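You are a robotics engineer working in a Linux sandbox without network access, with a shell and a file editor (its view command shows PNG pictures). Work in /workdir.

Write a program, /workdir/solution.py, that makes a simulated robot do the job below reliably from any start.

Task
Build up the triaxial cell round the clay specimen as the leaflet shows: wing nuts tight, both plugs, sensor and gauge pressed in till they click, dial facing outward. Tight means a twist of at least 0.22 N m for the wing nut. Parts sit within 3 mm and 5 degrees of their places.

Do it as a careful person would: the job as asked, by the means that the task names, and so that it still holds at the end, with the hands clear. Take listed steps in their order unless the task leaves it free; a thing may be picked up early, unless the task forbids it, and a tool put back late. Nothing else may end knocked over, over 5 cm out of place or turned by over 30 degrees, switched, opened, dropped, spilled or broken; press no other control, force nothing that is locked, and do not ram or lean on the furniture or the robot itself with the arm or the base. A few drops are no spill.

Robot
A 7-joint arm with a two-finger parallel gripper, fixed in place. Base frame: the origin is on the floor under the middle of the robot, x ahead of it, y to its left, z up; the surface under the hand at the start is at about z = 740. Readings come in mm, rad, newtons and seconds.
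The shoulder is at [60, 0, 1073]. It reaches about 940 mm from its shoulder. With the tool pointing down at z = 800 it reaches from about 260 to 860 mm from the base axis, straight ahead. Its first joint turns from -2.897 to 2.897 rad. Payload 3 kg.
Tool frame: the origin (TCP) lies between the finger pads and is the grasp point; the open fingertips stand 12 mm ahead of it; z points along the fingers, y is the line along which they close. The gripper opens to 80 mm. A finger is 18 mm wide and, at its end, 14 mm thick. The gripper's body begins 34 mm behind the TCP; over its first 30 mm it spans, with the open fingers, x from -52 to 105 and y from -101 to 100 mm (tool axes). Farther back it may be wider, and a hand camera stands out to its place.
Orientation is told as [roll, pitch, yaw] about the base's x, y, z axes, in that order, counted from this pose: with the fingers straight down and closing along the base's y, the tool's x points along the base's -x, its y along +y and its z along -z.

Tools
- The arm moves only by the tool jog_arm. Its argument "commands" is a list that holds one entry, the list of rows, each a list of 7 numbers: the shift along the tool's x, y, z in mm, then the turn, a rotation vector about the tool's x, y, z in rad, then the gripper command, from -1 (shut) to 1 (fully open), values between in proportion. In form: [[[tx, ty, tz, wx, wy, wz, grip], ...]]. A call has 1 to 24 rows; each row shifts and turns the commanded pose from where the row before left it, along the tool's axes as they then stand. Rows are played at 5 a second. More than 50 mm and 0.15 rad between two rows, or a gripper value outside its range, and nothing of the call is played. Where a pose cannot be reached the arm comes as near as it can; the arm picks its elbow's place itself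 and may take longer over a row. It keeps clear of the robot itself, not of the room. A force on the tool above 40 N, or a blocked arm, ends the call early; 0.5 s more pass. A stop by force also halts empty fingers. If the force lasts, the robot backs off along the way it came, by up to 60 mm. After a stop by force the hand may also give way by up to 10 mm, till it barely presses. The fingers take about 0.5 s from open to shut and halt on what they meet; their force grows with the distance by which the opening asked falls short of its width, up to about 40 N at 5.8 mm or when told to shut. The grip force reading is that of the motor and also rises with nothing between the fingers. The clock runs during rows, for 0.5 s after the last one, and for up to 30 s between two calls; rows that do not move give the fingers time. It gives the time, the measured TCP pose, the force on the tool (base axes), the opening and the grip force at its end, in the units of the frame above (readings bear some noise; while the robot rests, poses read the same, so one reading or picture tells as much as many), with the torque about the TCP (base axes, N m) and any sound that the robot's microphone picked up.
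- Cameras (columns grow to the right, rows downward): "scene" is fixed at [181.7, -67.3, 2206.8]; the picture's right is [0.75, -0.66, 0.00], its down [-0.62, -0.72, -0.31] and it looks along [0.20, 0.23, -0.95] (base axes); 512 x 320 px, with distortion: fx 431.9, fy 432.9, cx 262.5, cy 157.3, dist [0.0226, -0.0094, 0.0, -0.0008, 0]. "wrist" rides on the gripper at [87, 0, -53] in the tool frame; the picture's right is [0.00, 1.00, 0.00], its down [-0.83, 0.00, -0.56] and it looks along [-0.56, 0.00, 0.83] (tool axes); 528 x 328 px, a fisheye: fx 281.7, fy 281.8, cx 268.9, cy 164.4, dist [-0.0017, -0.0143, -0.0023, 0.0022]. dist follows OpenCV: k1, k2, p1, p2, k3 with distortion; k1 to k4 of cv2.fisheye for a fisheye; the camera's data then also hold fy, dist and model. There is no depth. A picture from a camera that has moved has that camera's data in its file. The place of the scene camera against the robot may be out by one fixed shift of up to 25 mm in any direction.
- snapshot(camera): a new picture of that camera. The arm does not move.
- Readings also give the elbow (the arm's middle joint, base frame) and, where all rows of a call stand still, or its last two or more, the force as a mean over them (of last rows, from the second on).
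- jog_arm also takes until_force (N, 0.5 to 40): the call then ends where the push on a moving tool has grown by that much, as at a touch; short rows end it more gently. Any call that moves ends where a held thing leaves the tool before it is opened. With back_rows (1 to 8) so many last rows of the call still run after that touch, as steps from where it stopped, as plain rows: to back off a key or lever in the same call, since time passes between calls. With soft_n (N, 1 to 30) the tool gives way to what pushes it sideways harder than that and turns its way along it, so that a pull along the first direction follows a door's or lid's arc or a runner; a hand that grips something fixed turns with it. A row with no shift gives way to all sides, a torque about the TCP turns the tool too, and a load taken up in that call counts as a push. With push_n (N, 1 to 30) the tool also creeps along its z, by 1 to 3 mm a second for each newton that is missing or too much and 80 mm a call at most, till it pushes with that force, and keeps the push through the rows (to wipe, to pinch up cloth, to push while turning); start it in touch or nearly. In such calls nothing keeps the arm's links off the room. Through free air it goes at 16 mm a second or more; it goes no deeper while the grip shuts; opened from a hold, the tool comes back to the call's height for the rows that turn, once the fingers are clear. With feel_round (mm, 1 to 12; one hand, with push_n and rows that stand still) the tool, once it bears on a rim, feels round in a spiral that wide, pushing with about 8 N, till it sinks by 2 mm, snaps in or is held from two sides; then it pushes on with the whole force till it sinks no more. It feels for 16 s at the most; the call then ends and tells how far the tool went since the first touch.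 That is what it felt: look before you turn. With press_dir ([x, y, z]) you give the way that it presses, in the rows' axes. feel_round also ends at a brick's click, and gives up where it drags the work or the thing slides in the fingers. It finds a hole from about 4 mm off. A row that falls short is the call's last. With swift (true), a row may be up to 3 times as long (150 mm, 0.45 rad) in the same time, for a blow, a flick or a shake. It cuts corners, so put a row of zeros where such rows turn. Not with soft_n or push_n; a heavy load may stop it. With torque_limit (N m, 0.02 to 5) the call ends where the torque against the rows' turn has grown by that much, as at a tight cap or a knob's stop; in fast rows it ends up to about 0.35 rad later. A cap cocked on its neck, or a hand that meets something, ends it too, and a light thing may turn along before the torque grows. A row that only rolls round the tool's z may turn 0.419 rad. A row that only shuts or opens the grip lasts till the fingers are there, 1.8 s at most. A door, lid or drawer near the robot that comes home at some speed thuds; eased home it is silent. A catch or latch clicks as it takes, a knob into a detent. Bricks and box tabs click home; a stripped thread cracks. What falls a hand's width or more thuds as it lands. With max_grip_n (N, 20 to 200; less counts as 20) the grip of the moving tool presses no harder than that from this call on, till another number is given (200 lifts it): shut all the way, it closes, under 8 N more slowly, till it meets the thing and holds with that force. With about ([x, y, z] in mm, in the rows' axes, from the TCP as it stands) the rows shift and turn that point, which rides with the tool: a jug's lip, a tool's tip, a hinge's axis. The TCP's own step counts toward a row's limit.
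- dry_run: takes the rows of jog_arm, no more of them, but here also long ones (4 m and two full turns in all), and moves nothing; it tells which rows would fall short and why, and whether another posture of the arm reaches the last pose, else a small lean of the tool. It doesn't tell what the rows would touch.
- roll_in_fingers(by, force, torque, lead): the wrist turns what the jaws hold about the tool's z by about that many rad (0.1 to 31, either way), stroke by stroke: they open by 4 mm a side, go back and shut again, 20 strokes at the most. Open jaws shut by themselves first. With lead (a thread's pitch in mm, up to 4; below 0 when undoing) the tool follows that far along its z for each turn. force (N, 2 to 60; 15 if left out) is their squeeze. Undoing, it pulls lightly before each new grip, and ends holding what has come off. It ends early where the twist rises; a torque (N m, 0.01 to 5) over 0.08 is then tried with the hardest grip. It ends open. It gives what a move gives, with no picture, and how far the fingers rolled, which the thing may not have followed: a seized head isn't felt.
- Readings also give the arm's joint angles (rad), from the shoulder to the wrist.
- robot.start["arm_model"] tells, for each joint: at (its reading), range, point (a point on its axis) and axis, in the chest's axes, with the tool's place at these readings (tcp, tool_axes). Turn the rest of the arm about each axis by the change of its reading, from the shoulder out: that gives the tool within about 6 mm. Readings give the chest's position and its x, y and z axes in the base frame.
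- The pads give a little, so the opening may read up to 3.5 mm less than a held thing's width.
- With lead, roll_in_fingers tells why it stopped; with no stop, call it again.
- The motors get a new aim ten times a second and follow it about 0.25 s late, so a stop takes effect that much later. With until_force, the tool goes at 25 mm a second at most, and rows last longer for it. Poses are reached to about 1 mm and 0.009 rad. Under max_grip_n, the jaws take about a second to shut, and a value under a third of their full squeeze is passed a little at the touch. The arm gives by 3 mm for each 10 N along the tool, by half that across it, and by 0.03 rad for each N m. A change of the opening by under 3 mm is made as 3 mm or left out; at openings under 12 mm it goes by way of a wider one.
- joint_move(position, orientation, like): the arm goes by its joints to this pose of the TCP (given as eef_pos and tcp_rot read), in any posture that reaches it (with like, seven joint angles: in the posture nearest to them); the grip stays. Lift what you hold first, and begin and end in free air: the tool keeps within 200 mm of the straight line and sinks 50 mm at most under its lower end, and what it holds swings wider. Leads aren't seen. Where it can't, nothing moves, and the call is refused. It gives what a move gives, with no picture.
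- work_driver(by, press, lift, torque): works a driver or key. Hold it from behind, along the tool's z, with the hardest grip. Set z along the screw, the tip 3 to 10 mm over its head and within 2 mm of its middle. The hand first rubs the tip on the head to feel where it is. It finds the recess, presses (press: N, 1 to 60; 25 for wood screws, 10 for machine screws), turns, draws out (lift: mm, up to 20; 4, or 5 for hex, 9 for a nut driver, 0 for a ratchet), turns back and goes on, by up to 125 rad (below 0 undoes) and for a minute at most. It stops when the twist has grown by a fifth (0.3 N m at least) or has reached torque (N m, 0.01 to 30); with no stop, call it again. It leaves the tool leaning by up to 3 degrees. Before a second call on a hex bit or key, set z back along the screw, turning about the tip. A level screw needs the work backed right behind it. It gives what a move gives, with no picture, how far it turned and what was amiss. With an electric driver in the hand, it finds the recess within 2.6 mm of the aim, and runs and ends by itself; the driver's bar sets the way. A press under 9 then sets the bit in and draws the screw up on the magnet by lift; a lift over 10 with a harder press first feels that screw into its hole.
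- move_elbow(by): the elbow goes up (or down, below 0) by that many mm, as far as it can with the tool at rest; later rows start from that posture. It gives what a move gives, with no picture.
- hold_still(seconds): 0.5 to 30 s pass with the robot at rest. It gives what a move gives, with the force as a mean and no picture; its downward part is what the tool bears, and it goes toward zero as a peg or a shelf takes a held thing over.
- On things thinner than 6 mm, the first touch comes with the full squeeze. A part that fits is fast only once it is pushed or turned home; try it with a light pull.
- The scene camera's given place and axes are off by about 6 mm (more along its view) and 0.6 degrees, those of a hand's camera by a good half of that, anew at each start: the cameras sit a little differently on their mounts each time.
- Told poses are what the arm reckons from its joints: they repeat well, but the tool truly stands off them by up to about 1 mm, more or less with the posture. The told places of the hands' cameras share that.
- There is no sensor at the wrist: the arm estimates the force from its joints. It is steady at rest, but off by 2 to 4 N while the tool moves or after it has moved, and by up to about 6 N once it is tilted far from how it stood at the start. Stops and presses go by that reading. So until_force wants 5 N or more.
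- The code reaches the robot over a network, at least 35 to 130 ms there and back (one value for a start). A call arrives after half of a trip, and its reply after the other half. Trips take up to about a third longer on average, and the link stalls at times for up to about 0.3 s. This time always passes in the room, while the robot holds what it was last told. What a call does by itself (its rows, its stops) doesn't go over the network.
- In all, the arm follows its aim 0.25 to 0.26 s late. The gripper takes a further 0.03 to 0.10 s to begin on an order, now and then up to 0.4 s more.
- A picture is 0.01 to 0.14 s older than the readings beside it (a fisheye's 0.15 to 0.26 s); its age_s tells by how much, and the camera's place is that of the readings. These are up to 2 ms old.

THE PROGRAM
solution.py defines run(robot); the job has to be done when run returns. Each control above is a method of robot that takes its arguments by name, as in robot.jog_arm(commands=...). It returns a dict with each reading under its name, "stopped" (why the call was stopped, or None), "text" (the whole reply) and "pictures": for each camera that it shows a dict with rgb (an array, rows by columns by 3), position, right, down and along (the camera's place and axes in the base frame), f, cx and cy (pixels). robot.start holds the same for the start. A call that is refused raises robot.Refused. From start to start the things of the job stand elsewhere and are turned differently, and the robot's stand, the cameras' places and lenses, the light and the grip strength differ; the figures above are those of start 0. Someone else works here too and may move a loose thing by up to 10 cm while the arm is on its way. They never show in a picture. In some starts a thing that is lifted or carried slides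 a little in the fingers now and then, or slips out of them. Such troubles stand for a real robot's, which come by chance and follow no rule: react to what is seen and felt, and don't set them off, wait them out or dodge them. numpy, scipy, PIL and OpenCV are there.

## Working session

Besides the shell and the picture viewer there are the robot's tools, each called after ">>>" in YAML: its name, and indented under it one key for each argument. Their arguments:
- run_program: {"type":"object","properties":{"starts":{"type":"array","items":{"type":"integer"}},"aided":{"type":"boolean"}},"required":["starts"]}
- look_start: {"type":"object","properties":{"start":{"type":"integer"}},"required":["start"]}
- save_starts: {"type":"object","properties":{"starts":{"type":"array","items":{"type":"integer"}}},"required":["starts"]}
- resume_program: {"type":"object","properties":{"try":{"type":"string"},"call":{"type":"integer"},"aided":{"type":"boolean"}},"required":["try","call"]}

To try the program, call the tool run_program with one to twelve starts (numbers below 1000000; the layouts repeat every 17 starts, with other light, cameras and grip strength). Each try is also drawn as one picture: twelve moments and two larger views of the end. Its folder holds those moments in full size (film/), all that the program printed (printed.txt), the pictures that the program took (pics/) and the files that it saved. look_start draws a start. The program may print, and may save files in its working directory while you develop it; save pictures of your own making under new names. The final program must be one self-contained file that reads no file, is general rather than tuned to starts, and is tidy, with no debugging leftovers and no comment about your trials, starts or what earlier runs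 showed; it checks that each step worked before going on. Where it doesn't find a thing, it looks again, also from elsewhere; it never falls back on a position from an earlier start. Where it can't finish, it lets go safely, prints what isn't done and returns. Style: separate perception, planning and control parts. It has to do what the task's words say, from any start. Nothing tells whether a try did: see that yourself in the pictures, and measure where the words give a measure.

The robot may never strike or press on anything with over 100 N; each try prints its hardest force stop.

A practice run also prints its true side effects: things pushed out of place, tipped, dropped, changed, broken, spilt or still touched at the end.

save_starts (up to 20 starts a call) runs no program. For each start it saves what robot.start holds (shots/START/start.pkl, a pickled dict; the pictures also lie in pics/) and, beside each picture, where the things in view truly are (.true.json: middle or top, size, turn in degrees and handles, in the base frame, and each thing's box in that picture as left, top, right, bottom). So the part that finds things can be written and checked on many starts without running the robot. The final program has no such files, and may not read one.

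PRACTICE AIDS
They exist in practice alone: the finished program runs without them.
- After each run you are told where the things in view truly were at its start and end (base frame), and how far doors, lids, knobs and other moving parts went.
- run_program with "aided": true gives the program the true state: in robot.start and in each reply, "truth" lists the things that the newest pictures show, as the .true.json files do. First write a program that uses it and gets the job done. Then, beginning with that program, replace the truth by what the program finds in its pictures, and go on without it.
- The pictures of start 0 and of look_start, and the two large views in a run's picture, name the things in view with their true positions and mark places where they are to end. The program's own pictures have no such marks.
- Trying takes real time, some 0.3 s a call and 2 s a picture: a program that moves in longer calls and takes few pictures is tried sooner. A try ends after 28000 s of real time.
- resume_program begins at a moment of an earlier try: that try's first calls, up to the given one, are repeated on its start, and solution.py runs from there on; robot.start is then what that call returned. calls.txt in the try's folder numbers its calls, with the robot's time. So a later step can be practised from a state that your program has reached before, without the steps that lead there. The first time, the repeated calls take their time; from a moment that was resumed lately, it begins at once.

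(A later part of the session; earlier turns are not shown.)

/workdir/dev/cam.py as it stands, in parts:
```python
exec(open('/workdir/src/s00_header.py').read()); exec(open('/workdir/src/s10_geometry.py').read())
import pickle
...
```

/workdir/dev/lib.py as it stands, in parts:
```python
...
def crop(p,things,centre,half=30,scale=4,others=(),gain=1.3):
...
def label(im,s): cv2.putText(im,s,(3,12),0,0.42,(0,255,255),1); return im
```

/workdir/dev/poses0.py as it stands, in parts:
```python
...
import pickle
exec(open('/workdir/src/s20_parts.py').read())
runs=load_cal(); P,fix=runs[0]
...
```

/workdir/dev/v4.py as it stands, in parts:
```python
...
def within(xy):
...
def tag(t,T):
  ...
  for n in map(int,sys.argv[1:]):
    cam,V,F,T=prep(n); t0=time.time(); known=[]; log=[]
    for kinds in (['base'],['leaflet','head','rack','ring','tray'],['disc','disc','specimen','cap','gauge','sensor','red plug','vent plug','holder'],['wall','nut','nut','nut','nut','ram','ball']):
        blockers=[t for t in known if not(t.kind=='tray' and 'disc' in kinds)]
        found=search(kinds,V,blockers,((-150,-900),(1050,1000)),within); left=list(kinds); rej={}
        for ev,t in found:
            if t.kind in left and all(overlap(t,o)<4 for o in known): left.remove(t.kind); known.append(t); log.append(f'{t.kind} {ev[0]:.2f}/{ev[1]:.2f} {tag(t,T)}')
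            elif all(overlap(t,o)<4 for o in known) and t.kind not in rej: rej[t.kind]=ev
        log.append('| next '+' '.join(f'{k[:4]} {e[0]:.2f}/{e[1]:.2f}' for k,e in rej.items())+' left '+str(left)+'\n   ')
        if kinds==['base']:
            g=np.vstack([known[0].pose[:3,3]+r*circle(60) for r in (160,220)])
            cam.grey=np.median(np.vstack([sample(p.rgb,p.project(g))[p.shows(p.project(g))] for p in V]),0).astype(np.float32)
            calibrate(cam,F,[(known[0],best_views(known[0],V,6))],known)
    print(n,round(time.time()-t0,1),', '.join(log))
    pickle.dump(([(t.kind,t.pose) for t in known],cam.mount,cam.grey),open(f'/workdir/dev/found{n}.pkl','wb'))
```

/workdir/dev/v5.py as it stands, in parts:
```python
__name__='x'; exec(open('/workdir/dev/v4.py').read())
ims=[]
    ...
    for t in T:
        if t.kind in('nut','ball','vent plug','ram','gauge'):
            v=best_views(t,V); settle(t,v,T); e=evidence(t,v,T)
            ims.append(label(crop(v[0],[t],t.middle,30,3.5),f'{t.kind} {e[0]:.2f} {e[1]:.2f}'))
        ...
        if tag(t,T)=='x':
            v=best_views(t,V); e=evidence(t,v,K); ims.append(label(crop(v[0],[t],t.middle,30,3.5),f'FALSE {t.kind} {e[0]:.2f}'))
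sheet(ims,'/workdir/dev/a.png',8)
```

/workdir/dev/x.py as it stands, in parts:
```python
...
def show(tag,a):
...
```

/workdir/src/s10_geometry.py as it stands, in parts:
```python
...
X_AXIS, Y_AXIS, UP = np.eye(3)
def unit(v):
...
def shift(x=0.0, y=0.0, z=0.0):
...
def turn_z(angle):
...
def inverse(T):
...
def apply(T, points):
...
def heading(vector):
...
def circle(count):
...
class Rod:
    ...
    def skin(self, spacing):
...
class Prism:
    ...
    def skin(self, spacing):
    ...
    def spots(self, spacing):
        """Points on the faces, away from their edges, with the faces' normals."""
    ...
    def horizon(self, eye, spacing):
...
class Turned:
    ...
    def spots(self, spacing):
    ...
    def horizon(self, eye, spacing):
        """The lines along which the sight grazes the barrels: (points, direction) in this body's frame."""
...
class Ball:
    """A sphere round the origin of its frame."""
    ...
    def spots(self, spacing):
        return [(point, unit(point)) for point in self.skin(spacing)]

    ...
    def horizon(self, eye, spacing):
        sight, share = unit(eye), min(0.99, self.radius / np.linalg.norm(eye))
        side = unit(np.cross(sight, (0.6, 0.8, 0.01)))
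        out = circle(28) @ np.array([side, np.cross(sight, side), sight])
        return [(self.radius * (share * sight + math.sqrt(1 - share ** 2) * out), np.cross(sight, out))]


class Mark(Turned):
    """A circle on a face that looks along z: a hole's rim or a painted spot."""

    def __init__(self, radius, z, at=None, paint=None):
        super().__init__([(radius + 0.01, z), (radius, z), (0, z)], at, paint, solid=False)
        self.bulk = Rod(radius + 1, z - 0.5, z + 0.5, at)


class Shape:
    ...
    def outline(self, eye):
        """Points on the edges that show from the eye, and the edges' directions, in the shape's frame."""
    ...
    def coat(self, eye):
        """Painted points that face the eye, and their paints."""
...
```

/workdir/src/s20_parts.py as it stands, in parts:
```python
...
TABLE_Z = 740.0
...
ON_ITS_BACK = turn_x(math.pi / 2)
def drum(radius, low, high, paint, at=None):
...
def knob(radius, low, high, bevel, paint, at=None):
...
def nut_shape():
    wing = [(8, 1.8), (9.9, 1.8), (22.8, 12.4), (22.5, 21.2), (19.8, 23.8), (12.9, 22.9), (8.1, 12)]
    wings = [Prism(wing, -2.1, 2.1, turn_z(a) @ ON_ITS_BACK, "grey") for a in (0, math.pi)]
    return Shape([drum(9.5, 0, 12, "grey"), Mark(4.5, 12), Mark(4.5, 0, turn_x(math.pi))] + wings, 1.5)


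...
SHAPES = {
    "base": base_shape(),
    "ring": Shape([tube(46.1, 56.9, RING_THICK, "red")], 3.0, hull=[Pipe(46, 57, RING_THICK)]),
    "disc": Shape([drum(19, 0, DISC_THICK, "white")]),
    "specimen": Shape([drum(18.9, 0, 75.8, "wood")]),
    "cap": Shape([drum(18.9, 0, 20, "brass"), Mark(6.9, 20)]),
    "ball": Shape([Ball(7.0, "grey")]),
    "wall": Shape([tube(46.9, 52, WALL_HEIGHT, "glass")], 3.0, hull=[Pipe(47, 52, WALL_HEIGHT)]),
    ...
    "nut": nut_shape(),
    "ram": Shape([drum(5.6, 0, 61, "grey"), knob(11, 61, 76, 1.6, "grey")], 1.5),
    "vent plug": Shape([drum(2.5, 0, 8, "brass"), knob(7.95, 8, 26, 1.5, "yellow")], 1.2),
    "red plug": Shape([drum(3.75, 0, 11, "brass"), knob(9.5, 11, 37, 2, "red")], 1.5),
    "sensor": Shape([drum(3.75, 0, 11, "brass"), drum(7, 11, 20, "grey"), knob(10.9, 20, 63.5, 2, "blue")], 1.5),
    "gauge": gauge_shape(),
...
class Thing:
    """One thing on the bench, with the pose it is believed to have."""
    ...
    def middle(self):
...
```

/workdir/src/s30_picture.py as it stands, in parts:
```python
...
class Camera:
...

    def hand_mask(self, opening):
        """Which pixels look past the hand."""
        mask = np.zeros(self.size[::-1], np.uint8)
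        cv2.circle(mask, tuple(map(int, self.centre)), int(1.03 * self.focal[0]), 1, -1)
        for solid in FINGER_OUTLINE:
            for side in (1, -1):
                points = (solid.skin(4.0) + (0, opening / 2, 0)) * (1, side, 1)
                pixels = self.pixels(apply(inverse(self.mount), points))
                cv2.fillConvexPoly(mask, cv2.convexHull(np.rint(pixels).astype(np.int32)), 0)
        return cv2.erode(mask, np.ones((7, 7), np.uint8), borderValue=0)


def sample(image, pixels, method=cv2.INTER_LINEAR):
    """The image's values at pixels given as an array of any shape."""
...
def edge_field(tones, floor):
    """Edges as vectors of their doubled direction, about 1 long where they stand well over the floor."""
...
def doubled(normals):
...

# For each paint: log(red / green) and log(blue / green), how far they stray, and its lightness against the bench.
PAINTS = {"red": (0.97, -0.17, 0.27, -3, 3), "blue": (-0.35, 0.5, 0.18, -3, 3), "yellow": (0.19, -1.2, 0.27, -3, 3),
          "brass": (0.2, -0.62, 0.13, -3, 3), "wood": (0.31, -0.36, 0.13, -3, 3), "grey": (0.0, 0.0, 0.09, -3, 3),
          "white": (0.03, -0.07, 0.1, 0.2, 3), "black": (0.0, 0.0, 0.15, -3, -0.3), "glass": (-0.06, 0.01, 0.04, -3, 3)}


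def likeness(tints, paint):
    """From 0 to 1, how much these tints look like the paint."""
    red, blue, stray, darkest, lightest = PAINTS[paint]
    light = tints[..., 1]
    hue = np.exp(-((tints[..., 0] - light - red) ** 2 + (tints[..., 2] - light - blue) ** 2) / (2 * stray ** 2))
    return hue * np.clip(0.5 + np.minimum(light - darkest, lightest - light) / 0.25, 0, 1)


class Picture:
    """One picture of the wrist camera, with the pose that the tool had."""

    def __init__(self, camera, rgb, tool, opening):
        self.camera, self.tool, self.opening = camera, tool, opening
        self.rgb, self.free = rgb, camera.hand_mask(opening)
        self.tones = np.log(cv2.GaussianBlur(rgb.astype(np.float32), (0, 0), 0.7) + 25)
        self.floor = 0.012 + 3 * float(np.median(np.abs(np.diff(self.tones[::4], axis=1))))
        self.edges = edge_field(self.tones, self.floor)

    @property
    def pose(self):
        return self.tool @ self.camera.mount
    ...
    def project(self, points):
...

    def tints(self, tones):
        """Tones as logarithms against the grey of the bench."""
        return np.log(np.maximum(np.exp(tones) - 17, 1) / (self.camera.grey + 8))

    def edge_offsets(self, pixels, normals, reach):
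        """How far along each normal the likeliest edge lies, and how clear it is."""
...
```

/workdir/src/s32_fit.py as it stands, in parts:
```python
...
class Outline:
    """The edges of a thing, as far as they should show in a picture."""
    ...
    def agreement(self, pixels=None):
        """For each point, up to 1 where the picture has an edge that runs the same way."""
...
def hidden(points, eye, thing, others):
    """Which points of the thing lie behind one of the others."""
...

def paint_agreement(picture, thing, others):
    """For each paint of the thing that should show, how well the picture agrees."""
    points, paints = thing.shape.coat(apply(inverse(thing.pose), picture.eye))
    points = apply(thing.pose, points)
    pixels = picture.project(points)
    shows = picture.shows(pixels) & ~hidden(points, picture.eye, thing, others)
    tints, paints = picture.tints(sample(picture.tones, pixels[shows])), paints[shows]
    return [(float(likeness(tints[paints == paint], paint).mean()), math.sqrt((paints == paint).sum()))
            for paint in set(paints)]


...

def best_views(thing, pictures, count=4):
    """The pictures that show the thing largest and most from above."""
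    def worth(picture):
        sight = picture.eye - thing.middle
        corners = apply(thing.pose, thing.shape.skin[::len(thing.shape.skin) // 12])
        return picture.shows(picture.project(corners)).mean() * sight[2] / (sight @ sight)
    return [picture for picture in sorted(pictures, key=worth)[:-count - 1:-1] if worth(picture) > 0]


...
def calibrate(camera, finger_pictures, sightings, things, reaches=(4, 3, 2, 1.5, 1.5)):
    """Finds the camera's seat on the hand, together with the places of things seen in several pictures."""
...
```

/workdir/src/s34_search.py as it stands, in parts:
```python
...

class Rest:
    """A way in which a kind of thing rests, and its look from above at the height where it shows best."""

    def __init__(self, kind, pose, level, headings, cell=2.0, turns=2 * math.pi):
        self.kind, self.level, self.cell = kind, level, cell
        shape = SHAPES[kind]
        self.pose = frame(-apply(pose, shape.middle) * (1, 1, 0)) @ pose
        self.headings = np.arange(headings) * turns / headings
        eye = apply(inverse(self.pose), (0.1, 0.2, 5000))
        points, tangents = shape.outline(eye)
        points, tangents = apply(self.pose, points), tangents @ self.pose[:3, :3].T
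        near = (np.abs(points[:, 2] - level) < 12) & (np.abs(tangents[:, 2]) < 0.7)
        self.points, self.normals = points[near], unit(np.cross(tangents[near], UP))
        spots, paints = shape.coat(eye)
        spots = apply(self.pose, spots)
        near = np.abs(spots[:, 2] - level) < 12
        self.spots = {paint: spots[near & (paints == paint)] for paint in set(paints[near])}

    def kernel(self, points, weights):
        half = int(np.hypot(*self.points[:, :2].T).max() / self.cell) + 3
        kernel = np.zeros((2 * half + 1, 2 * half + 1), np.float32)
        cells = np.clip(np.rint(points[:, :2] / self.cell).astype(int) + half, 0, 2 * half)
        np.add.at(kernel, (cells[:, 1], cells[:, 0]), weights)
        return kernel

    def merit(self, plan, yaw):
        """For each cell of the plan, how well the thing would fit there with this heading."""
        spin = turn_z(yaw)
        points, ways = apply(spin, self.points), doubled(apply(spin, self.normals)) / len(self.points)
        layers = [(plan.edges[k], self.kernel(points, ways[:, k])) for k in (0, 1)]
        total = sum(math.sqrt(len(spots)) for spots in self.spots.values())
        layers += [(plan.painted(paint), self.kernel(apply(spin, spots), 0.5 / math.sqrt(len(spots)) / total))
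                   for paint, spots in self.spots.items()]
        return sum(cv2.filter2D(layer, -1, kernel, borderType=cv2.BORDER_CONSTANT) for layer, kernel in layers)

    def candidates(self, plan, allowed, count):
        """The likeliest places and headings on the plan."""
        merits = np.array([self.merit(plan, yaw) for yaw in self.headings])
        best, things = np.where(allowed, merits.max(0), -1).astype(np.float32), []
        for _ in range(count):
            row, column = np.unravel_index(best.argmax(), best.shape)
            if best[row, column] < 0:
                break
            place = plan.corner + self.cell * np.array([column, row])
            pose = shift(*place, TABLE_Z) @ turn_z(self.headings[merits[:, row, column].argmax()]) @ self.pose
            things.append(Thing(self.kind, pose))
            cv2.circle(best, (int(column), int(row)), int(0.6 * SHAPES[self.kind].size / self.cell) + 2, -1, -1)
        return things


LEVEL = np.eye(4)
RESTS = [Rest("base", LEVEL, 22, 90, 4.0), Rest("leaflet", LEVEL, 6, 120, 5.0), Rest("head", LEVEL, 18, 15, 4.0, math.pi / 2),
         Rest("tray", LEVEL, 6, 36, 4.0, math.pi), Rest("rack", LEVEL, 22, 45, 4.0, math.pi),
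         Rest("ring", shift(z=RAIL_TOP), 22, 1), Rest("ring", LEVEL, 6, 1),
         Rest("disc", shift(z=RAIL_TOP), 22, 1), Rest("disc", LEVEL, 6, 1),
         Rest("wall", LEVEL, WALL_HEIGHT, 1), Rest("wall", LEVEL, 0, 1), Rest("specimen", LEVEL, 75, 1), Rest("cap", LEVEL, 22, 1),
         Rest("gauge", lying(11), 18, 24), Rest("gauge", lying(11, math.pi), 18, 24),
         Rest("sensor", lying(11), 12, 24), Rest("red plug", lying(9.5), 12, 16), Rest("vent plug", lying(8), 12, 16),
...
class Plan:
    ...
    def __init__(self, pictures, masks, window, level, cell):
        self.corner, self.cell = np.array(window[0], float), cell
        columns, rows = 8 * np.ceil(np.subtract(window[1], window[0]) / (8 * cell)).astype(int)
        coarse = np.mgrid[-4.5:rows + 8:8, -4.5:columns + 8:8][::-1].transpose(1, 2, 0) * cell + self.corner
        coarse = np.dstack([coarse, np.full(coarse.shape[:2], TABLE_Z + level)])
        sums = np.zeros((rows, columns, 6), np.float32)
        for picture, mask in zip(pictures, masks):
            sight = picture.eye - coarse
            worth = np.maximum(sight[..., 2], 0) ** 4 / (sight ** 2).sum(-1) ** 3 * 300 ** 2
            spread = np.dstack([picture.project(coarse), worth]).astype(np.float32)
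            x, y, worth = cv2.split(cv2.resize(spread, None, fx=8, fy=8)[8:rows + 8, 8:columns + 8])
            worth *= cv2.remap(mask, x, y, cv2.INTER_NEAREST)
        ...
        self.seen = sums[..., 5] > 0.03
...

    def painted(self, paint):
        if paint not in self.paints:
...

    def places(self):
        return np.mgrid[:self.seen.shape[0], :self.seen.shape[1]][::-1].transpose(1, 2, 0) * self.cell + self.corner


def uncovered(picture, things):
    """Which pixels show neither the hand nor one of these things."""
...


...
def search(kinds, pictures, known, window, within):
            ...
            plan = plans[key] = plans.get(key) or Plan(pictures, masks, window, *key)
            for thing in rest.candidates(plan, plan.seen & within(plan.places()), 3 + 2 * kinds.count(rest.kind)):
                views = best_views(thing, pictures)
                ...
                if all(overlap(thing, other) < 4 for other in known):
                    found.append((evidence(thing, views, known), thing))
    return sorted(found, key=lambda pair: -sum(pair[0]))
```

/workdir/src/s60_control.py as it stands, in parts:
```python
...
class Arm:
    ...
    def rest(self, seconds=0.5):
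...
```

View /workdir/dev/a.png

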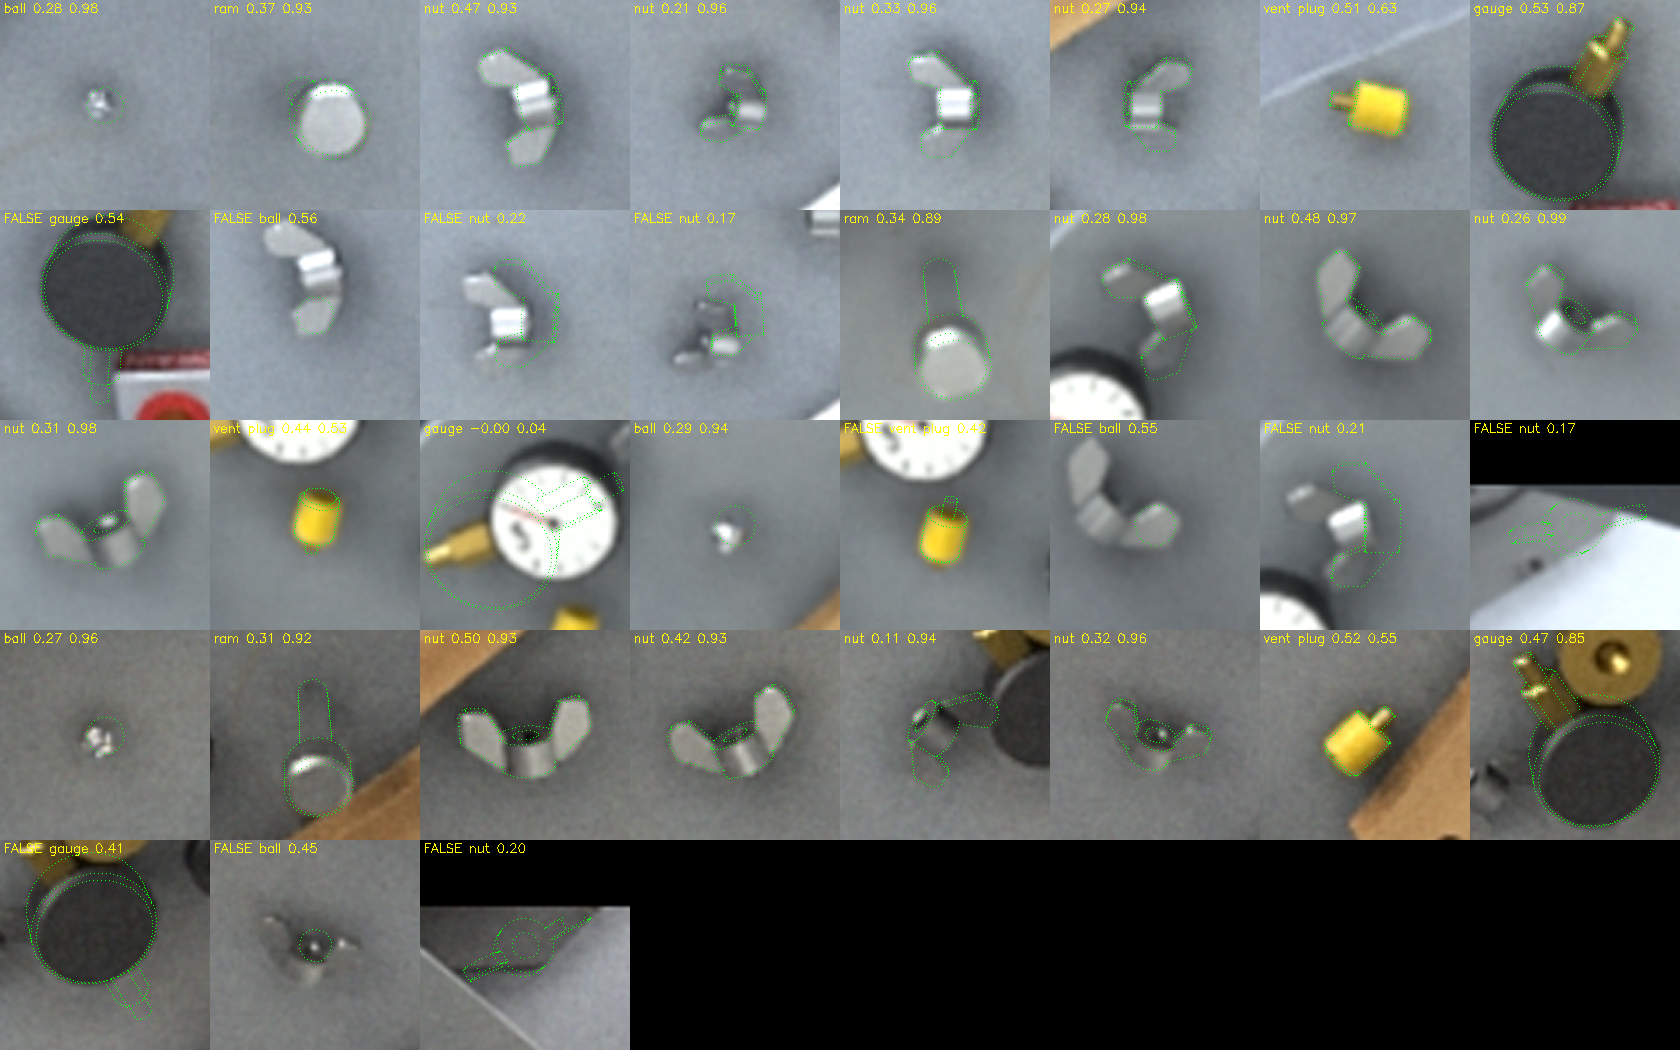

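```bash
cd /workdir && python3 - <<'E'
s=open('src/s30_picture.py').read()
i=s.index('# For each paint'); j=s.index('class Picture')
s=s[:i]+'''# For each paint: log(red / green) and log(blue / green), how far they stray, and its lightness against the bench.
PAINTS = {"red": (0.97, -0.17, 0.2, -3, 3), "blue": (-0.35, 0.5, 0.15, -3, 3), "yellow": (0.19, -1.25, 0.2, -3, 3),
          "brass": (0.21, -0.66, 0.1, -3, 3), "wood": (0.33, -0.38, 0.09, -3, 3), "grey": (0.0, 0.0, 0.09, -3, 3),
          "white": (0.04, -0.09, 0.1, 0.2, 3), "black": (0.0, 0.0, 0.15, -3, -0.3), "glass": (-0.07, 0.01, 0.03, -3, 3),
          "steel": (0.0, 0.0, 0.1, -3, 3)}


def likeness(tints, paint):
    """From 0 to 1, how much these tints look like the paint, which may be thinned with grey at its edges."""
    red, blue, stray, darkest, lightest = PAINTS[paint]
    light = tints[..., 1]
    a, b = tints[..., 0] - light, tints[..., 2] - light
    strength = np.clip((a * red + b * blue) / (red ** 2 + blue ** 2 + 1e-9), 0.7, 1.1)
    hue = np.exp(-((a - strength * red) ** 2 + (b - strength * blue) ** 2) / (2 * stray ** 2))
    shade = np.clip(0.5 + np.minimum(light - darkest, lightest - light) / 0.25, 0, 1)
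    return hue * shade * (tints[..., 3] if paint == "steel" else 1)


'''+s[j:]
s=s.replace('''        self.edges = edge_field(self.tones, self.floor)
''','''        self.edges = edge_field(self.tones, self.floor)
        contrast = (self.tones[..., 1] - np.log(cv2.medianBlur(np.ascontiguousarray(rgb[..., 1]), 71) + 25.0)) ** 2
        self.standout = (contrast / (contrast + 0.11 ** 2)).astype(np.float32)
''')
s=s.replace('''    def tints(self, tones):
        """Tones as logarithms against the grey of the bench."""
        return np.log(np.maximum(np.exp(tones) - 17, 1) / (self.camera.grey + 8))

''','')
s=s.replace('''    def hand_mask(self''','''    def tints(self, tones, standout):
        """Red, green and blue as logarithms against the bench's grey, and how much the place stands out."""
        return np.concatenate([np.log(np.maximum(np.exp(tones) - 17, 1) / (self.grey + 8)), standout[..., None]], -1)

    def hand_mask(self''')
open('src/s30_picture.py','w').write(s)

s=open('src/s32_fit.py').read()
i=s.index('def paint_agreement'); j=s.index('def best_views')
s=s[:i]+'''def coat_in(picture, thing, others):
    """The tints that the picture has where the thing's painted spots should show, and these spots' paints."""
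    points, paints = thing.shape.coat(apply(inverse(thing.pose), picture.eye))
    points = apply(thing.pose, points)
    pixels = picture.project(points)
    shows = picture.shows(pixels) & ~hidden(points, picture.eye, thing, others)
    return picture.camera.tints(sample(picture.tones, pixels[shows]), sample(picture.standout, pixels[shows])), paints[shows]


def evidence(thing, pictures, others=()):
    """How well the pictures bear out the thing's edges and its paints, each from 0 to 1."""
    outlines = [Outline(picture, thing, others) for picture in pictures]
    if sum(outline.share for outline in outlines) < 0.3:
        return 0.0, 0.0
    edges = float(np.concatenate([outline.agreement() for outline in outlines]).mean())
    tints, paints = map(np.concatenate, zip(*(coat_in(picture, thing, others) for picture in pictures)))
    shares = [(likeness(tints[paints == paint], paint).mean(), (paints == paint).sum() ** 0.25) for paint in set(paints)]
    return edges, float(sum(share * weight for share, weight in shares) / (1e-6 + sum(weight for _, weight in shares)))


'''+s[j:]
open('src/s32_fit.py','w').write(s)

s=open('src/s34_search.py').read()
s=s.replace('''        total = sum(math.sqrt(len(spots)) for spots in self.spots.values())
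        layers += [(plan.painted(paint), self.kernel(apply(spin, spots), 0.5 / math.sqrt(len(spots)) / total))''','''        total = sum(len(spots) ** 0.25 for spots in self.spots.values())
        layers += [(plan.painted(paint), self.kernel(apply(spin, spots), 0.6 * len(spots) ** -0.75 / total))''')
i=s.index('    def candidates('); j=s.index('LEVEL = ')
s=s[:i]+'''    def candidates(self, plan, allowed, count):
        """The likeliest places on the plan, each with its two likeliest headings."""
        merits = np.array([self.merit(plan, yaw) for yaw in self.headings])
        best, things = np.where(allowed, merits.max(0), 0).astype(np.float32), []
        reach, least = int(0.8 * SHAPES[self.kind].size / self.cell) + 2, max(0.1, 0.4 * best.max())
        for _ in range(count):
            row, column = np.unravel_index(best.argmax(), best.shape)
            if best[row, column] < least:
                break
            top, left = max(0, row - reach), max(0, column - reach)
            near = merits[:, top:row + reach + 1, left:column + reach + 1]
            by_heading = near.max((1, 2))
            peaks = np.flatnonzero(by_heading >= np.maximum(np.roll(by_heading, 1), np.roll(by_heading, -1)))
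            for k in peaks[np.argsort(-by_heading[peaks])][:2]:
                cell = np.unravel_index(near[k].argmax(), near[k].shape)[::-1] + np.array([left, top])
                pose = shift(*(plan.corner + self.cell * cell), TABLE_Z) @ turn_z(self.headings[k]) @ self.pose
                things.append(Thing(self.kind, pose))
            cv2.circle(best, (int(column), int(row)), reach, 0, -1)
        return things


'''+s[j:]
s=s.replace('Rest("tray", LEVEL, 6, 36, 4.0, math.pi)','Rest("tray", LEVEL, 6, 72, 4.0)')
i=s.index('        sums = np.zeros((rows'); j=s.index('    def painted')
s=s[:i]+'''        sums = np.zeros((rows, columns, 7), np.float32)
        for picture, mask in zip(pictures, masks):
            sight, pixels = picture.eye - coarse, picture.project(coarse)
            worth = np.maximum(sight[..., 2], 0) ** 4 / (sight ** 2).sum(-1) ** 3 * 300 ** 2
            left, top, wide, high = cv2.boundingRect((picture.shows(pixels) & (worth > 0.03)).astype(np.uint8))
            left, top, right, bottom = max(left - 2, 0), max(top - 2, 0), left + wide + 2, top + high + 2
            spread = np.dstack([pixels, worth])[top:bottom, left:right].astype(np.float32)
            x, y, worth = cv2.split(cv2.resize(spread, None, fx=8, fy=8)[8:-8, 8:-8]) if wide else (None,) * 3
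            if worth is not None:
                worth *= cv2.remap(mask, x, y, cv2.INTER_NEAREST)
                tones, standout = (cv2.remap(image, x, y, cv2.INTER_LINEAR, borderMode=cv2.BORDER_REPLICATE)
                                   for image in (picture.tones, picture.standout))
                layers = cv2.merge([edge_field(tones, picture.floor * 1.2), tones, standout, np.ones_like(worth)])
                sums[8 * top:8 * top + len(x), 8 * left:8 * left + x.shape[1]] += layers * worth[..., None]
        self.seen = sums[..., 6] > 0.03
        means = sums / np.maximum(sums[..., 6:], 0.03)
        self.edges = cv2.split(cv2.GaussianBlur(means[..., :2], (0, 0), 0.6))
        self.tints, self.paints = pictures[0].camera.tints(means[..., 2:5], means[..., 5]), {}

'''+s[j:]
s=s.replace("3 + 2 * kinds.count(rest.kind)","1 + 2 * kinds.count(rest.kind)")
open('src/s34_search.py','w').write(s)

s=open('src/s20_parts.py').read()
s=s.replace('turn_z(a) @ ON_ITS_BACK, "grey")','turn_z(a) @ ON_ITS_BACK, "steel")').replace('drum(9.5, 0, 12, "grey")','drum(9.5, 0, 12, "steel")').replace('Ball(7.0, "grey")','Ball(7.0, "steel")')
s=s.replace('knob(11, 61, 76, 1.6, "grey")','knob(11, 61, 76, 1.6, "steel")').replace('drum(5.6, 0, 61, "grey")','drum(5.6, 0, 61, None)').replace('drum(7, 11, 20, "grey")','drum(7, 11, 20, None)')
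open('src/s20_parts.py','w').write(s)

s=open('src/s10_geometry.py').read()
i=s.index("        sight, share = unit(eye), min(0.99"); j=s.index("class Mark")
s=s[:i]+'''        """A polished ball vanishes where it mirrors the bench. What shows is the line where it mirrors the horizon."""
        normals = unit(unit(eye) + circle(24))
        return [(self.radius * normals, unit(np.roll(normals, -1, 0) - np.roll(normals, 1, 0)))]


'''+s[j:]
s=s.replace("return [(point, unit(point)) for point in self.skin(spacing)]","return [(point, unit(point)) for point in self.skin(spacing) if point[2] > 0.75 * self.radius]")
open('src/s10_geometry.py','w').write(s)
s=open('dev/v4.py').read()
s=s.replace("['wall','nut','nut','nut','nut','ram','ball'])","['wall','nut','nut','nut','nut'],['ram'],['ball'])")
s=s.replace("((-150,-900),(1050,1000))","win").replace("known=[]; log=[]","known=[]; log=[]; win=((-150,-900),(1050,1000))")
s=s.replace("            calibrate(cam,F,[(known","            b=known[0].pose[:2,3]; win=(np.maximum(b-720,(-50,-900)),np.minimum(b+720,(1020,960)))\n            calibrate(cam,F,[(known")
s=s.replace("log.append(f'{t.kind} {ev[0]:.2f}/{ev[1]:.2f} {tag(t,T)}')","log.append(f'{t.kind[:4]} {ev[0]*100:.0f}/{ev[1]*100:.0f}'+('XXX' if tag(t,T)=='x' else ''))")
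s=s.replace("log.append('| next '+' '.join(f'{k[:4]} {e[0]:.2f}/{e[1]:.2f}' for k,e in rej.items())+' left '+str(left)+'\\n   ')","log.append('('+' '.join(f'{k[:4]} {e[0]*100:.0f}/{e[1]*100:.0f}' for k,e in rej.items() if sum(e)>0.4)+')'+(' LEFT '+str(left) if left else ''))")
open('dev/v4.py','w').write(s)
E
python3 -m cProfile -s tottime dev/v4.py 51 53 62 | head -24 | cut -c1-420
```

```text
51 20.8 base 63/88, (base 3/42), ring 77/85, leaf 86/77, head 82/75, rack 68/79, tray 52/62, (leaf 59/69 rack 29/95 tray 16/95 ring 48/61), disc 92/91, disc 89/89, cap 79/93, hold 68/98, spec 79/83, red  55/75, vent 49/79, sens 41/85, gaug 51/75, (disc 48/80 sens 41/85 gaug 51/75 vent 43/65 red  44/54 spec 5/67 cap 60/6), wall 21/93, nut 48/61XXX, nut 22/72XXX, nut 48/43, nut 48/43, (wall 21/93 nut 17/70), ram 39/63,
53 22.1 base 66/88, (), leaf 93/77, ring 79/90, head 86/81, rack 74/87, tray 61/64, (leaf 59/74 ring 49/71 rack 27/88 tray 19/89), disc 93/96, disc 92/96, hold 70/99, spec 85/82, gaug 78/75, cap 71/79, sens 49/80, vent 43/72, red  53/62, (gaug 69/79 disc 53/85 sens 49/80 red  53/62 vent 42/64 spec 20/82 cap 63/3), wall 25/90, nut 56/57XXX, nut 23/78XXX, nut 22/70XXX, nut 49/43, (wall 4/88 nut 14/74), ram -8/48XXX, (r
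62 23.4 base 65/85, (base 2/49), ring 72/85, head 76/81, rack 68/83, leaf 65/79, tray 57/63, (leaf 51/70 rack 23/93 tray 21/95 ring 41/68), disc 89/91, disc 87/90, cap 77/95, spec 76/87, hold 64/97, vent 52/80, sens 53/72, red  51/70, (disc 53/81 sens 53/72 hold 11/96 red  41/52 vent 22/58 spec 2/73 cap 61/6) LEFT ['gauge'], wall 19/91, nut 50/54, nut 19/85XXX, nut 19/85XXX, nut 21/76XXX, (wall 19/91 nut 43/54), ram 
         11024842 function calls (11009670 primitive calls) in 69.976 seconds

   Ordered by: internal time

   ncalls  tottime  percall  cumtime  percall filename:lineno(function)
     5556   38.492    0.007   38.492    0.007 {filter2D}
    46564    3.660    0.000    3.660    0.000 {remap}
   236534    3.010    0.000    3.010    0.000 {method 'reduce' of 'numpy.ufunc' objects}
   547486    2.073    0.000    2.166    0.000 s10_geometry.py:49(apply)
    60540    1.679    0.000    2.608    0.000 s30_picture.py:15(pixels)
    35548    1.228    0.000    2.284    0.000 s10_geometry.py:104(round_span)
     7271    1.026    0.000    4.844    0.001 s30_picture.py:110(edge_offsets)
       51    0.824    0.016    3.865    0.076 s34_search.py:80(__init__)
    60540    0.689    0.000    0.920    0.000 _polynomial_impl.py:711(polyval)
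     8827    0.595    0.000    5.296    0.001 s10_geometry.py:312(outline)
    29084    0.571    0.000    3.115    0.000 s30_picture.py:115(<genexpr>)
    16488    0.558    0.000    1.367    0.000 s10_geometry.py:155(span)
    10223    0.532    0.000    3.614    0.000 s32_fit.py:51(hidden)
    45366    0.522    0.000    0.683    0.000 s10_geometry.py:121(distance)
    17058    0.491    0.000    4.988    0.000 s10_geometry.py:305(hides)
    11722    0.456    0.000   42.087    0.004 {built-in method builtins.sum}
```

```bash
cd /workdir && python3 - <<'E'
s=open('src/s34_search.py').read()
i=s.index('    def kernel('); j=s.index('LEVEL = ')
s=s[:i]+'''    def merit(self, plan, places, yaw):
        """For each place, how well the thing would fit the plan there with this heading."""
        spin = turn_z(yaw)
        points, ways = apply(spin, self.points), doubled(apply(spin, self.normals)) / len(self.points)
        merit = sum(plan.values(plan.edges[k], places, points) @ ways[:, k] for k in (0, 1))
        for paint, (spots, weight) in self.spots.items():
            merit += 0.6 * weight * plan.values(plan.painted(paint), places, apply(spin, spots)).mean(1)
        return merit

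    def promising(self, plan, within):
        """The places round which the plan has most of the thing's paints."""
        width = 2 * int(0.6 * self.size / self.cell) + 1
        rough = sum(weight * cv2.blur(plan.painted(paint), (width, width)) for paint, (_, weight) in self.spots.items())
        places = plan.places[plan.seen & within(plan.places)]
        rough = rough[plan.seen & within(plan.places)]
        return places[np.argsort(-rough)[:400000 // max(len(self.headings), 8)]]

    def candidates(self, plan, within, count):
        """The likeliest places on the plan, each with its two likeliest headings."""
        places, things = self.promising(plan, within), []
        if not len(places):
            return things
        merits = np.array([self.merit(plan, places, yaw) for yaw in self.headings])
        best = merits.max(0)
        least = max(0.1, 0.4 * best.max())
        while len(things) < count and best.max() > least:
            near = np.flatnonzero(np.linalg.norm(places - places[best.argmax()], axis=1) < 0.8 * self.size + 4)
            by_heading = merits[:, near].max(1)
            peaks = np.flatnonzero(by_heading >= np.maximum(np.roll(by_heading, 1), np.roll(by_heading, -1)))
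            for k in peaks[np.argsort(-by_heading[peaks])][:2]:
                place = places[near[merits[k, near].argmax()]]
                things.append(Thing(self.kind, shift(*place, TABLE_Z) @ turn_z(self.headings[k]) @ self.pose))
            merits[:, near] = best[near] = -1
        return things


'''+s[j:]
s=s.replace('''        self.points, self.normals = points[near], unit(np.cross(tangents[near], UP))
''','''        self.points, self.normals = some(points[near], 120), some(unit(np.cross(tangents[near], UP)), 120)
''')
s=s.replace('''        self.spots = {paint: spots[near & (paints == paint)] for paint in set(paints[near])}
''','''        groups = {paint: spots[near & (paints == paint)] for paint in sorted(set(paints[near]))}
        total = sum(len(group) ** 0.25 for group in groups.values())
        self.spots = {paint: (some(group, 40), len(group) ** 0.25 / total) for paint, group in groups.items()}
        self.size = float(np.hypot(*self.points[:, :2].T).max())
''')
s=s.replace('''class Rest:''','''def some(rows, count):
    """At most so many of the rows, spread over them all."""
    return rows[(np.arange(count) * 0.618034 % 1 * len(rows)).astype(int)] if len(rows) > count else rows


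class Rest:''')
s=s.replace('''        self.seen = sums[..., 6] > 0.03
''','''        self.seen = sums[..., 6] > 0.03
        self.places = np.mgrid[:rows, :columns][::-1].transpose(1, 2, 0) * cell + self.corner
''')
i=s.index('    def places(self)'); j=s.index('def uncovered')
s=s[:i]+'''    def values(self, layer, places, points):
        """A layer's values at the points, counted from each of the places."""
        columns, rows = np.rint((places - self.corner) / self.cell).astype(np.int32).T
        across, down = np.rint(points[:, :2] / self.cell).astype(np.int32).T
        return layer.take((rows * layer.shape[1] + columns)[:, None] + (down * layer.shape[1] + across), mode="clip")


'''+s[j:]
s=s.replace("rest.candidates(plan, plan.seen & within(plan.places()), 1 + 2 * kinds.count(rest.kind))","rest.candidates(plan, within, 3 + 3 * kinds.count(rest.kind))")
open('src/s34_search.py','w').write(s)
s=open('dev/v5.py').read()
s=s.replace("if t.kind in('nut','ball','vent plug','ram','gauge'):","if t.kind!='base' and tag(t,K)[0]!='O':")
s=s.replace("ims.append(label(crop(v[0],[t],t.middle,30,3.5),f'FALSE {t.kind} {e[0]:.2f}'))","ims.append(label(crop(v[0],[t],t.middle,30,3.5),f'F{n} {t.kind} {e[0]:.2f} {e[1]:.2f} {t.middle[:2].round()}'))")
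open('dev/v5.py','w').write(s)
E
python3 dev/v4.py 51 53 62 | cut -c1-620; python3 dev/v5.py 51 53 62
```

```text
Traceback (most recent call last):
  File "/workdir/dev/v4.py", line 22, in <module>
    found=search(kinds,V,blockers,win,within); left=list(kinds); rej={}
  File "/workdir/src/s34_search.py", line 151, in search
    for thing in rest.candidates(plan, within, 3 + 3 * kinds.count(rest.kind)):
                 ~~~~~~~~~~~~~~~^^^^^^^^^^^^^^^^^^^^^^^^^^^^^^^^^^^^^^^^^^^^^^
  File "/workdir/src/s34_search.py", line 54, in candidates
    places, things = self.promising(plan, within), []
                     ~~~~~~~~~~~~~~^^^^^^^^^^^^^^
  File "/workdir/src/s34_search.py", line 49, in promising
    rough = rough[plan.seen & within(plan.places)]
            ~~~~~^^^^^^^^^^^^^^^^^^^^^^^^^^^^^^^^^
TypeError: 'int' object is not subscriptable
```

```bash
cd /workdir && python3 - <<'E'
s=open('src/s34_search.py').read()
s=s.replace('''        rough = sum(weight * cv2.blur(plan.painted(paint), (width, width)) for paint, (_, weight) in self.spots.items())
        places = plan.places[plan.seen & within(plan.places)]
        rough = rough[plan.seen & within(plan.places)]
        return places[np.argsort(-rough)[:400000 // max(len(self.headings), 8)]]''','''        cues = 0.2 * np.hypot(*plan.edges) + sum(weight * plan.painted(paint) for paint, (_, weight) in self.spots.items())
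        allowed = plan.seen & within(plan.places)
        order = np.argsort(-cv2.blur(cues, (width, width))[allowed])
        return plan.places[allowed][order[:400000 // max(len(self.headings), 6)]]''')
s=s.replace('"""The places round which the plan has most of the thing\'s paints."""','"""The places round which the plan has most edges and most of the thing\'s paints."""')
open('src/s34_search.py','w').write(s)
E
python3 dev/v4.py 51 53 62 | cut -c1-620; python3 dev/v5.py 51 53 62
```

```text
51 11.8 base 63/88, (base 14/56), ring 77/85, leaf 86/77, head 82/75, rack 68/79, tray 25/95, (leaf 59/69 rack 30/95 tray 52/62 ring 48/61), disc 92/91, disc 89/89, cap 79/93, hold 68/98, spec 79/83, red  55/75, vent 49/79, sens 41/85, gaug 51/75, (disc 48/80 vent 43/65 red  44/54 sens 29/57 spec 10/75 hold 12/65 cap 60/6 gaug 18/38), wall 21/93, nut 48/61XXX, nut 22/72XXX, nut 48/43, nut 17/70, (nut 19/64 wall 2/76), ram 39/63, (ram 4/61), ball 29/82XXX, (ball 21/76)
53 11.4 base 66/88, (base 22/59), leaf 93/77, ring 79/90, head 86/81, rack 74/87, tray 61/64, (leaf 59/74 ring 49/71 rack 27/88 tray 19/89), disc 93/96, disc 92/96, hold 70/99, spec 85/82, gaug 78/75, cap 71/79, sens 49/80, vent 43/72, red  53/62, (gaug 69/79 disc 53/85 vent 42/64 spec 20/82 sens 39/55 red  42/51 cap 61/4 hold 25/34), wall 25/90, nut 56/57XXX, nut 23/78XXX, nut 22/70XXX, nut 49/43, (nut 17/69 wall 2/82), ram 34/42, (ram -6/80), ball 44/88XXX, (ball 39/80)
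62 11.9 base 65/85, (base 2/47), ring 72/85, head 76/81, rack 68/83, leaf 65/79, tray 57/63, (rack 25/93 tray 21/95 ring 41/68 leaf 14/90), disc 89/91, disc 87/90, cap 77/95, spec 76/87, hold 64/97, vent 51/80, sens 53/72, red  51/70, gaug 40/60XXX, (disc 53/81 hold 11/96 spec 9/95 gaug 39/59 red  41/52 sens 28/55 vent 22/58), wall 19/91, nut 50/54, nut 21/76XXX, nut 43/54, nut 17/79, (nut 21/69 wall -0/79), ram 13/83XXX, (ram 5/79), ball 57/73, (ball 22/92)
```

View /workdir/dev/a.png

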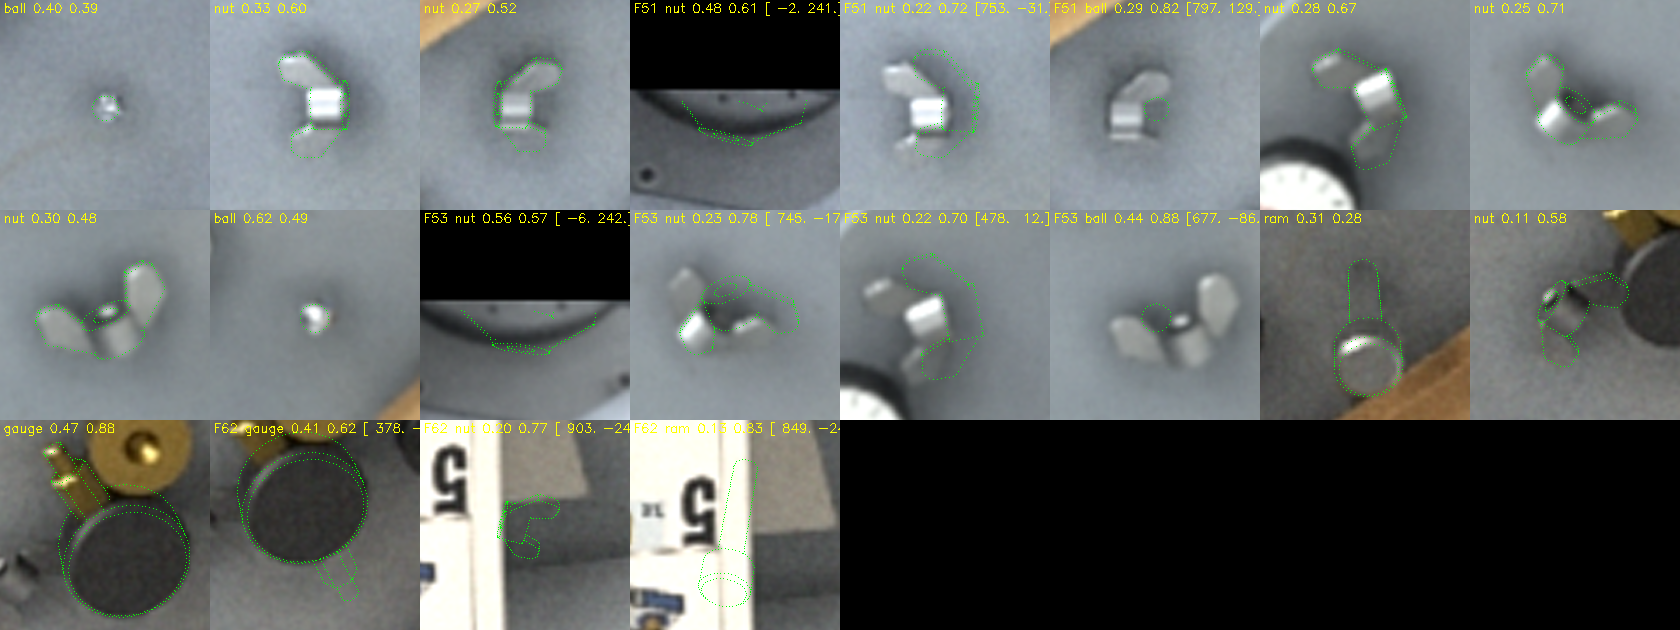

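```bash
cd /workdir && python3 - <<'E'
s=open('src/s30_picture.py').read()
s=s.replace('''        contrast = (self.tones[..., 1] - np.log(cv2.medianBlur(np.ascontiguousarray(rgb[..., 1]), 71) + 25.0)) ** 2
        self.standout = (contrast / (contrast + 0.11 ** 2)).astype(np.float32)
''','''        contrast = self.tones[..., 1] - np.log(cv2.medianBlur(np.ascontiguousarray(rgb[..., 1]), 71) + 25.0)
        self.standout = np.clip(np.maximum(contrast - 0.02, -contrast - 0.25) / 0.12, 0, 1).astype(np.float32)
''')
open('src/s30_picture.py','w').write(s)
s=open('src/s32_fit.py').read()
i=s.index('def evidence'); j=s.index('def best_views')
s=s[:i]+'''class Evidence:
    """How well pictures bear out a thing's edges and its paints, each from 0 to 1, and how much of it they show."""

    def __init__(self, thing, pictures, others=()):
        outlines = [Outline(picture, thing, others) for picture in pictures]
        self.seen, self.edges, self.paint = sum(outline.share for outline in outlines), 0.0, 0.0
        if self.seen > 0.1:
            self.edges = float(np.concatenate([outline.agreement() for outline in outlines]).mean())
            tints, paints = map(np.concatenate, zip(*(coat_in(picture, thing, others) for picture in pictures)))
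            weights = {paint: (paints == paint).sum() ** 0.25 for paint in set(paints)}
            self.paint = sum(weight * float(likeness(tints[paints == paint], paint).mean())
                             for paint, weight in weights.items()) / (1e-6 + sum(weights.values()))

    @property
    def merit(self):
        return self.edges * (0.4 + 0.6 * self.paint) * min(1.0, self.seen / 1.5)


'''+s[j:]
open('src/s32_fit.py','w').write(s)
s=open('src/s34_search.py').read()
s=s.replace("found.append((evidence(thing, views, known), thing))","found.append((Evidence(thing, views, known), thing))").replace("-sum(pair[0])","-pair[0].merit")
open('src/s34_search.py','w').write(s)
s=open('dev/v4.py').read()
s=s.replace("{ev[0]*100:.0f}/{ev[1]*100:.0f}","{ev.merit*100:.0f}").replace("{e[0]*100:.0f}/{e[1]*100:.0f}' for k,e in rej.items() if sum(e)>0.4","{e.merit*100:.0f}' for k,e in rej.items() if e.merit>0.5*min([v.merit for v,t in found if t in known and t.kind==k]+[1])")
s=s.replace("', '.join(log)","' '.join(log).replace('()','')")
open('dev/v4.py','w').write(s)
s=open('dev/v5.py').read()
s=s.replace("e=evidence(","e=Evidence(").replace("{e[0]:.2f} {e[1]:.2f}","{e.edges:.2f} {e.paint:.2f}")
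open('dev/v5.py','w').write(s)
E
export OMP_NUM_THREADS=1 OPENBLAS_NUM_THREADS=1; (python3 dev/v4.py 51 52 53 54 55 56 57 58 > dev/o1.txt &  python3 dev/v4.py 59 60 61 62 63 65 66 67 > dev/o2.txt; wait); cat dev/o1.txt dev/o2.txt
```

```text
51 13.4 base 58  leaf 74 ring 71 head 70 rack 60 tray 40 (leaf 44 ring 37 tray 24) disc 87 disc 83 cap 76 spec 71 hold 68 red  47 gaug 43 vent 42 sens 38 (disc 43 vent 34 red  32 sens 22) nut 33 nut 20 wall 20 nut 16XXX nut 15 (nut 14) ram 31  ball 27 (ball 18)
52 13.4 base 63  ring 76 head 63 rack 62 leaf 46 tray 45 (rack 33 leaf 32 tray 24) disc 91 cap 83 disc 80 spec 75 hold 72 gaug 58 red  51 sens 45 vent 43 (disc 44 gaug 40 vent 35 red  29) nut 35 wall 26 nut 14XXX nut 13XXX nut 13XXX (nut 12) ram 2XXX  ball 25XXX (ball 14)
53 12.3 base 61  leaf 81 head 76 ring 74 rack 68 tray 48 (leaf 45 ring 41 tray 28) disc 91 disc 90 spec 76 hold 69 gaug 66 cap 61 sens 43 red  41 vent 36 (gaug 60 disc 48 vent 33 red  30 sens 28) nut 34 wall 24 nut 17XXX nut 15XXX nut 13XXX (nut 10) ram 20  ball 46 (ball 39)
54 13.0 base 56  ring 75 leaf 73 head 66 rack 56 tray 41 (leaf 48 rack 29 tray 27) disc 89 disc 88 hold 67 cap 64 gaug 55 sens 43 vent 42 red  41 spec 19XXX (gaug 42 sens 30 vent 23) nut 38 nut 28 nut 26 wall 24 nut 17XXX (nut 14) ram 14 (ram 10) ball 42 (ball 29)
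55 12.4 base 51  ring 67 head 63 rack 57 leaf 49 tray 42 (leaf 43 ring 34 tray 24) disc 90 disc 81 cap 75 spec 70 hold 63 gaug 54 red  45 vent 39 sens 22 (gaug 41 red  25 vent 23) nut 27 wall 17 nut 14XXX nut 12XXX nut 9XXX (nut 8) ram 2XXX  ball 55XXX (ball 27)
56 13.3 base 63  ring 73 head 70 rack 59 leaf 45 tray 43 (ring 41 leaf 39 rack 31 tray 27) disc 91 disc 84 spec 71 cap 67 hold 63 gaug 62 vent 40 red  39 sens 39 (disc 42 gaug 39 vent 35 sens 30 red  25) nut 41 nut 36 wall 27 nut 18XXX nut 13XXX (nut 12) ram 6XXX (ram 4) ball 37 (ball 27)
57 12.6 base 62  ring 73 head 72 rack 65 leaf 51 tray 42 (leaf 44 ring 41 tray 24) disc 91 disc 89 spec 80 cap 78 hold 65 gaug 62 vent 46 red  46 sens 43 (disc 45 gaug 43 red  37 sens 29 vent 27) wall 27 nut 27 nut 25 nut 16 nut 15XXX (nut 14) ram 33  ball 39XXX (ball 25)
58 14.1 base 50  leaf 81 ring 64 head 56 rack 52 tray 39 (ring 33 rack 31 tray 21) disc 87 disc 86 spec 72 cap 71 hold 54 gaug 49 red  38 sens 37 vent 33 (gaug 43 red  26 sens 26) nut 36 nut 25 nut 24 nut 23 wall 18  ram 20  ball 52 
59 13.2 base 59  ring 73 head 71 rack 65 leaf 45 tray 44 (leaf 28 tray 23) disc 87 disc 85 cap 79 spec 78 sens 44 red  44 vent 44 hold 41 gaug 36 (sens 32 vent 31 red  28) nut 18 nut 13XXX nut 11XXX nut 10XXX wall 8XXX (nut 10 wall 5) ram 18  ball 35XXX (ball 28)
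60 12.0 base 57  leaf 80 ring 76 head 70 rack 65 tray 47 (leaf 46 ring 44 tray 25) disc 88 disc 86 cap 82 spec 72 hold 66 gaug 59 vent 48 red  44 sens 42 (gaug 43 vent 34 red  33 sens 28) nut 39 nut 35 nut 29 nut 18XXX wall 15 (nut 14) ram 28  ball 55XXX (ball 51)
61 13.2 base 59  leaf 79 ring 68 head 66 rack 59 tray 42 (ring 35 tray 22) disc 88 disc 88 cap 74 spec 66 hold 66 gaug 45 sens 44 red  39 vent 36 (gaug 41 sens 28 red  28 vent 26) nut 40 nut 40 nut 30 nut 16 wall 16 (nut 12) ram 7XXX (ram 6) ball 21 (ball 15)
62 13.1 base 59  head 67 ring 66 rack 61 leaf 57 tray 44 (ring 33 tray 27) disc 84 disc 82 cap 74 spec 70 hold 63 vent 45 sens 44 red  42 gaug 30XXX (disc 47 gaug 30 red  29) nut 38 nut 31 wall 18 nut 17XXX nut 16XXX (nut 12) ram 17  ball 53 (ball 36)
63 12.3 base 47  head 68 ring 64 rack 58 leaf 47 tray 30 (leaf 43 tray 23) disc 87 disc 86 spec 65 hold 59 cap 55 gaug 52 red  37 vent 35 sens 31 (disc 47 gaug 40 vent 31 red  26 sens 23) nut 35 nut 28 nut 26 nut 15XXX wall 11 (nut 13 wall 6) ram 8XXX  ball 39 (ball 20)
65 13.6 base 62  ring 75 head 75 rack 62 tray 49 leaf 47 (leaf 46 ring 39 tray 30) disc 85 disc 85 cap 78 spec 71 hold 71 vent 45 sens 44 gaug 42XXX red  33 (disc 47 gaug 42 vent 33 sens 27 red  19) nut 22 wall 21 nut 17XXX nut 10XXX nut 10XXX (nut 10) ram 8XXX  ball 32XXX (ball 16)
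66 12.9 base 50  leaf 76 ring 63 head 62 rack 53 tray 38 (leaf 45 ring 36 tray 21) disc 86 disc 84 cap 73 hold 61 spec 60 gaug 50 sens 36 red  33 vent 25 (gaug 38 red  26 sens 23) nut 40 nut 24 nut 21 nut 17XXX wall 14 (nut 12) ram 2XXX  ball 33XXX (ball 27)
67 14.1 base 59  leaf 82 ring 75 head 69 rack 63 tray 43 (ring 41 tray 27) disc 87 disc 85 spec 78 cap 72 hold 68 gaug 60 red  42 vent 39 sens 28XXX (disc 50 gaug 40 vent 31 red  28) nut 37 nut 33 wall 25 nut 23 nut 19 (nut 18) ram 11XXX  ball 69 (ball 54)
```

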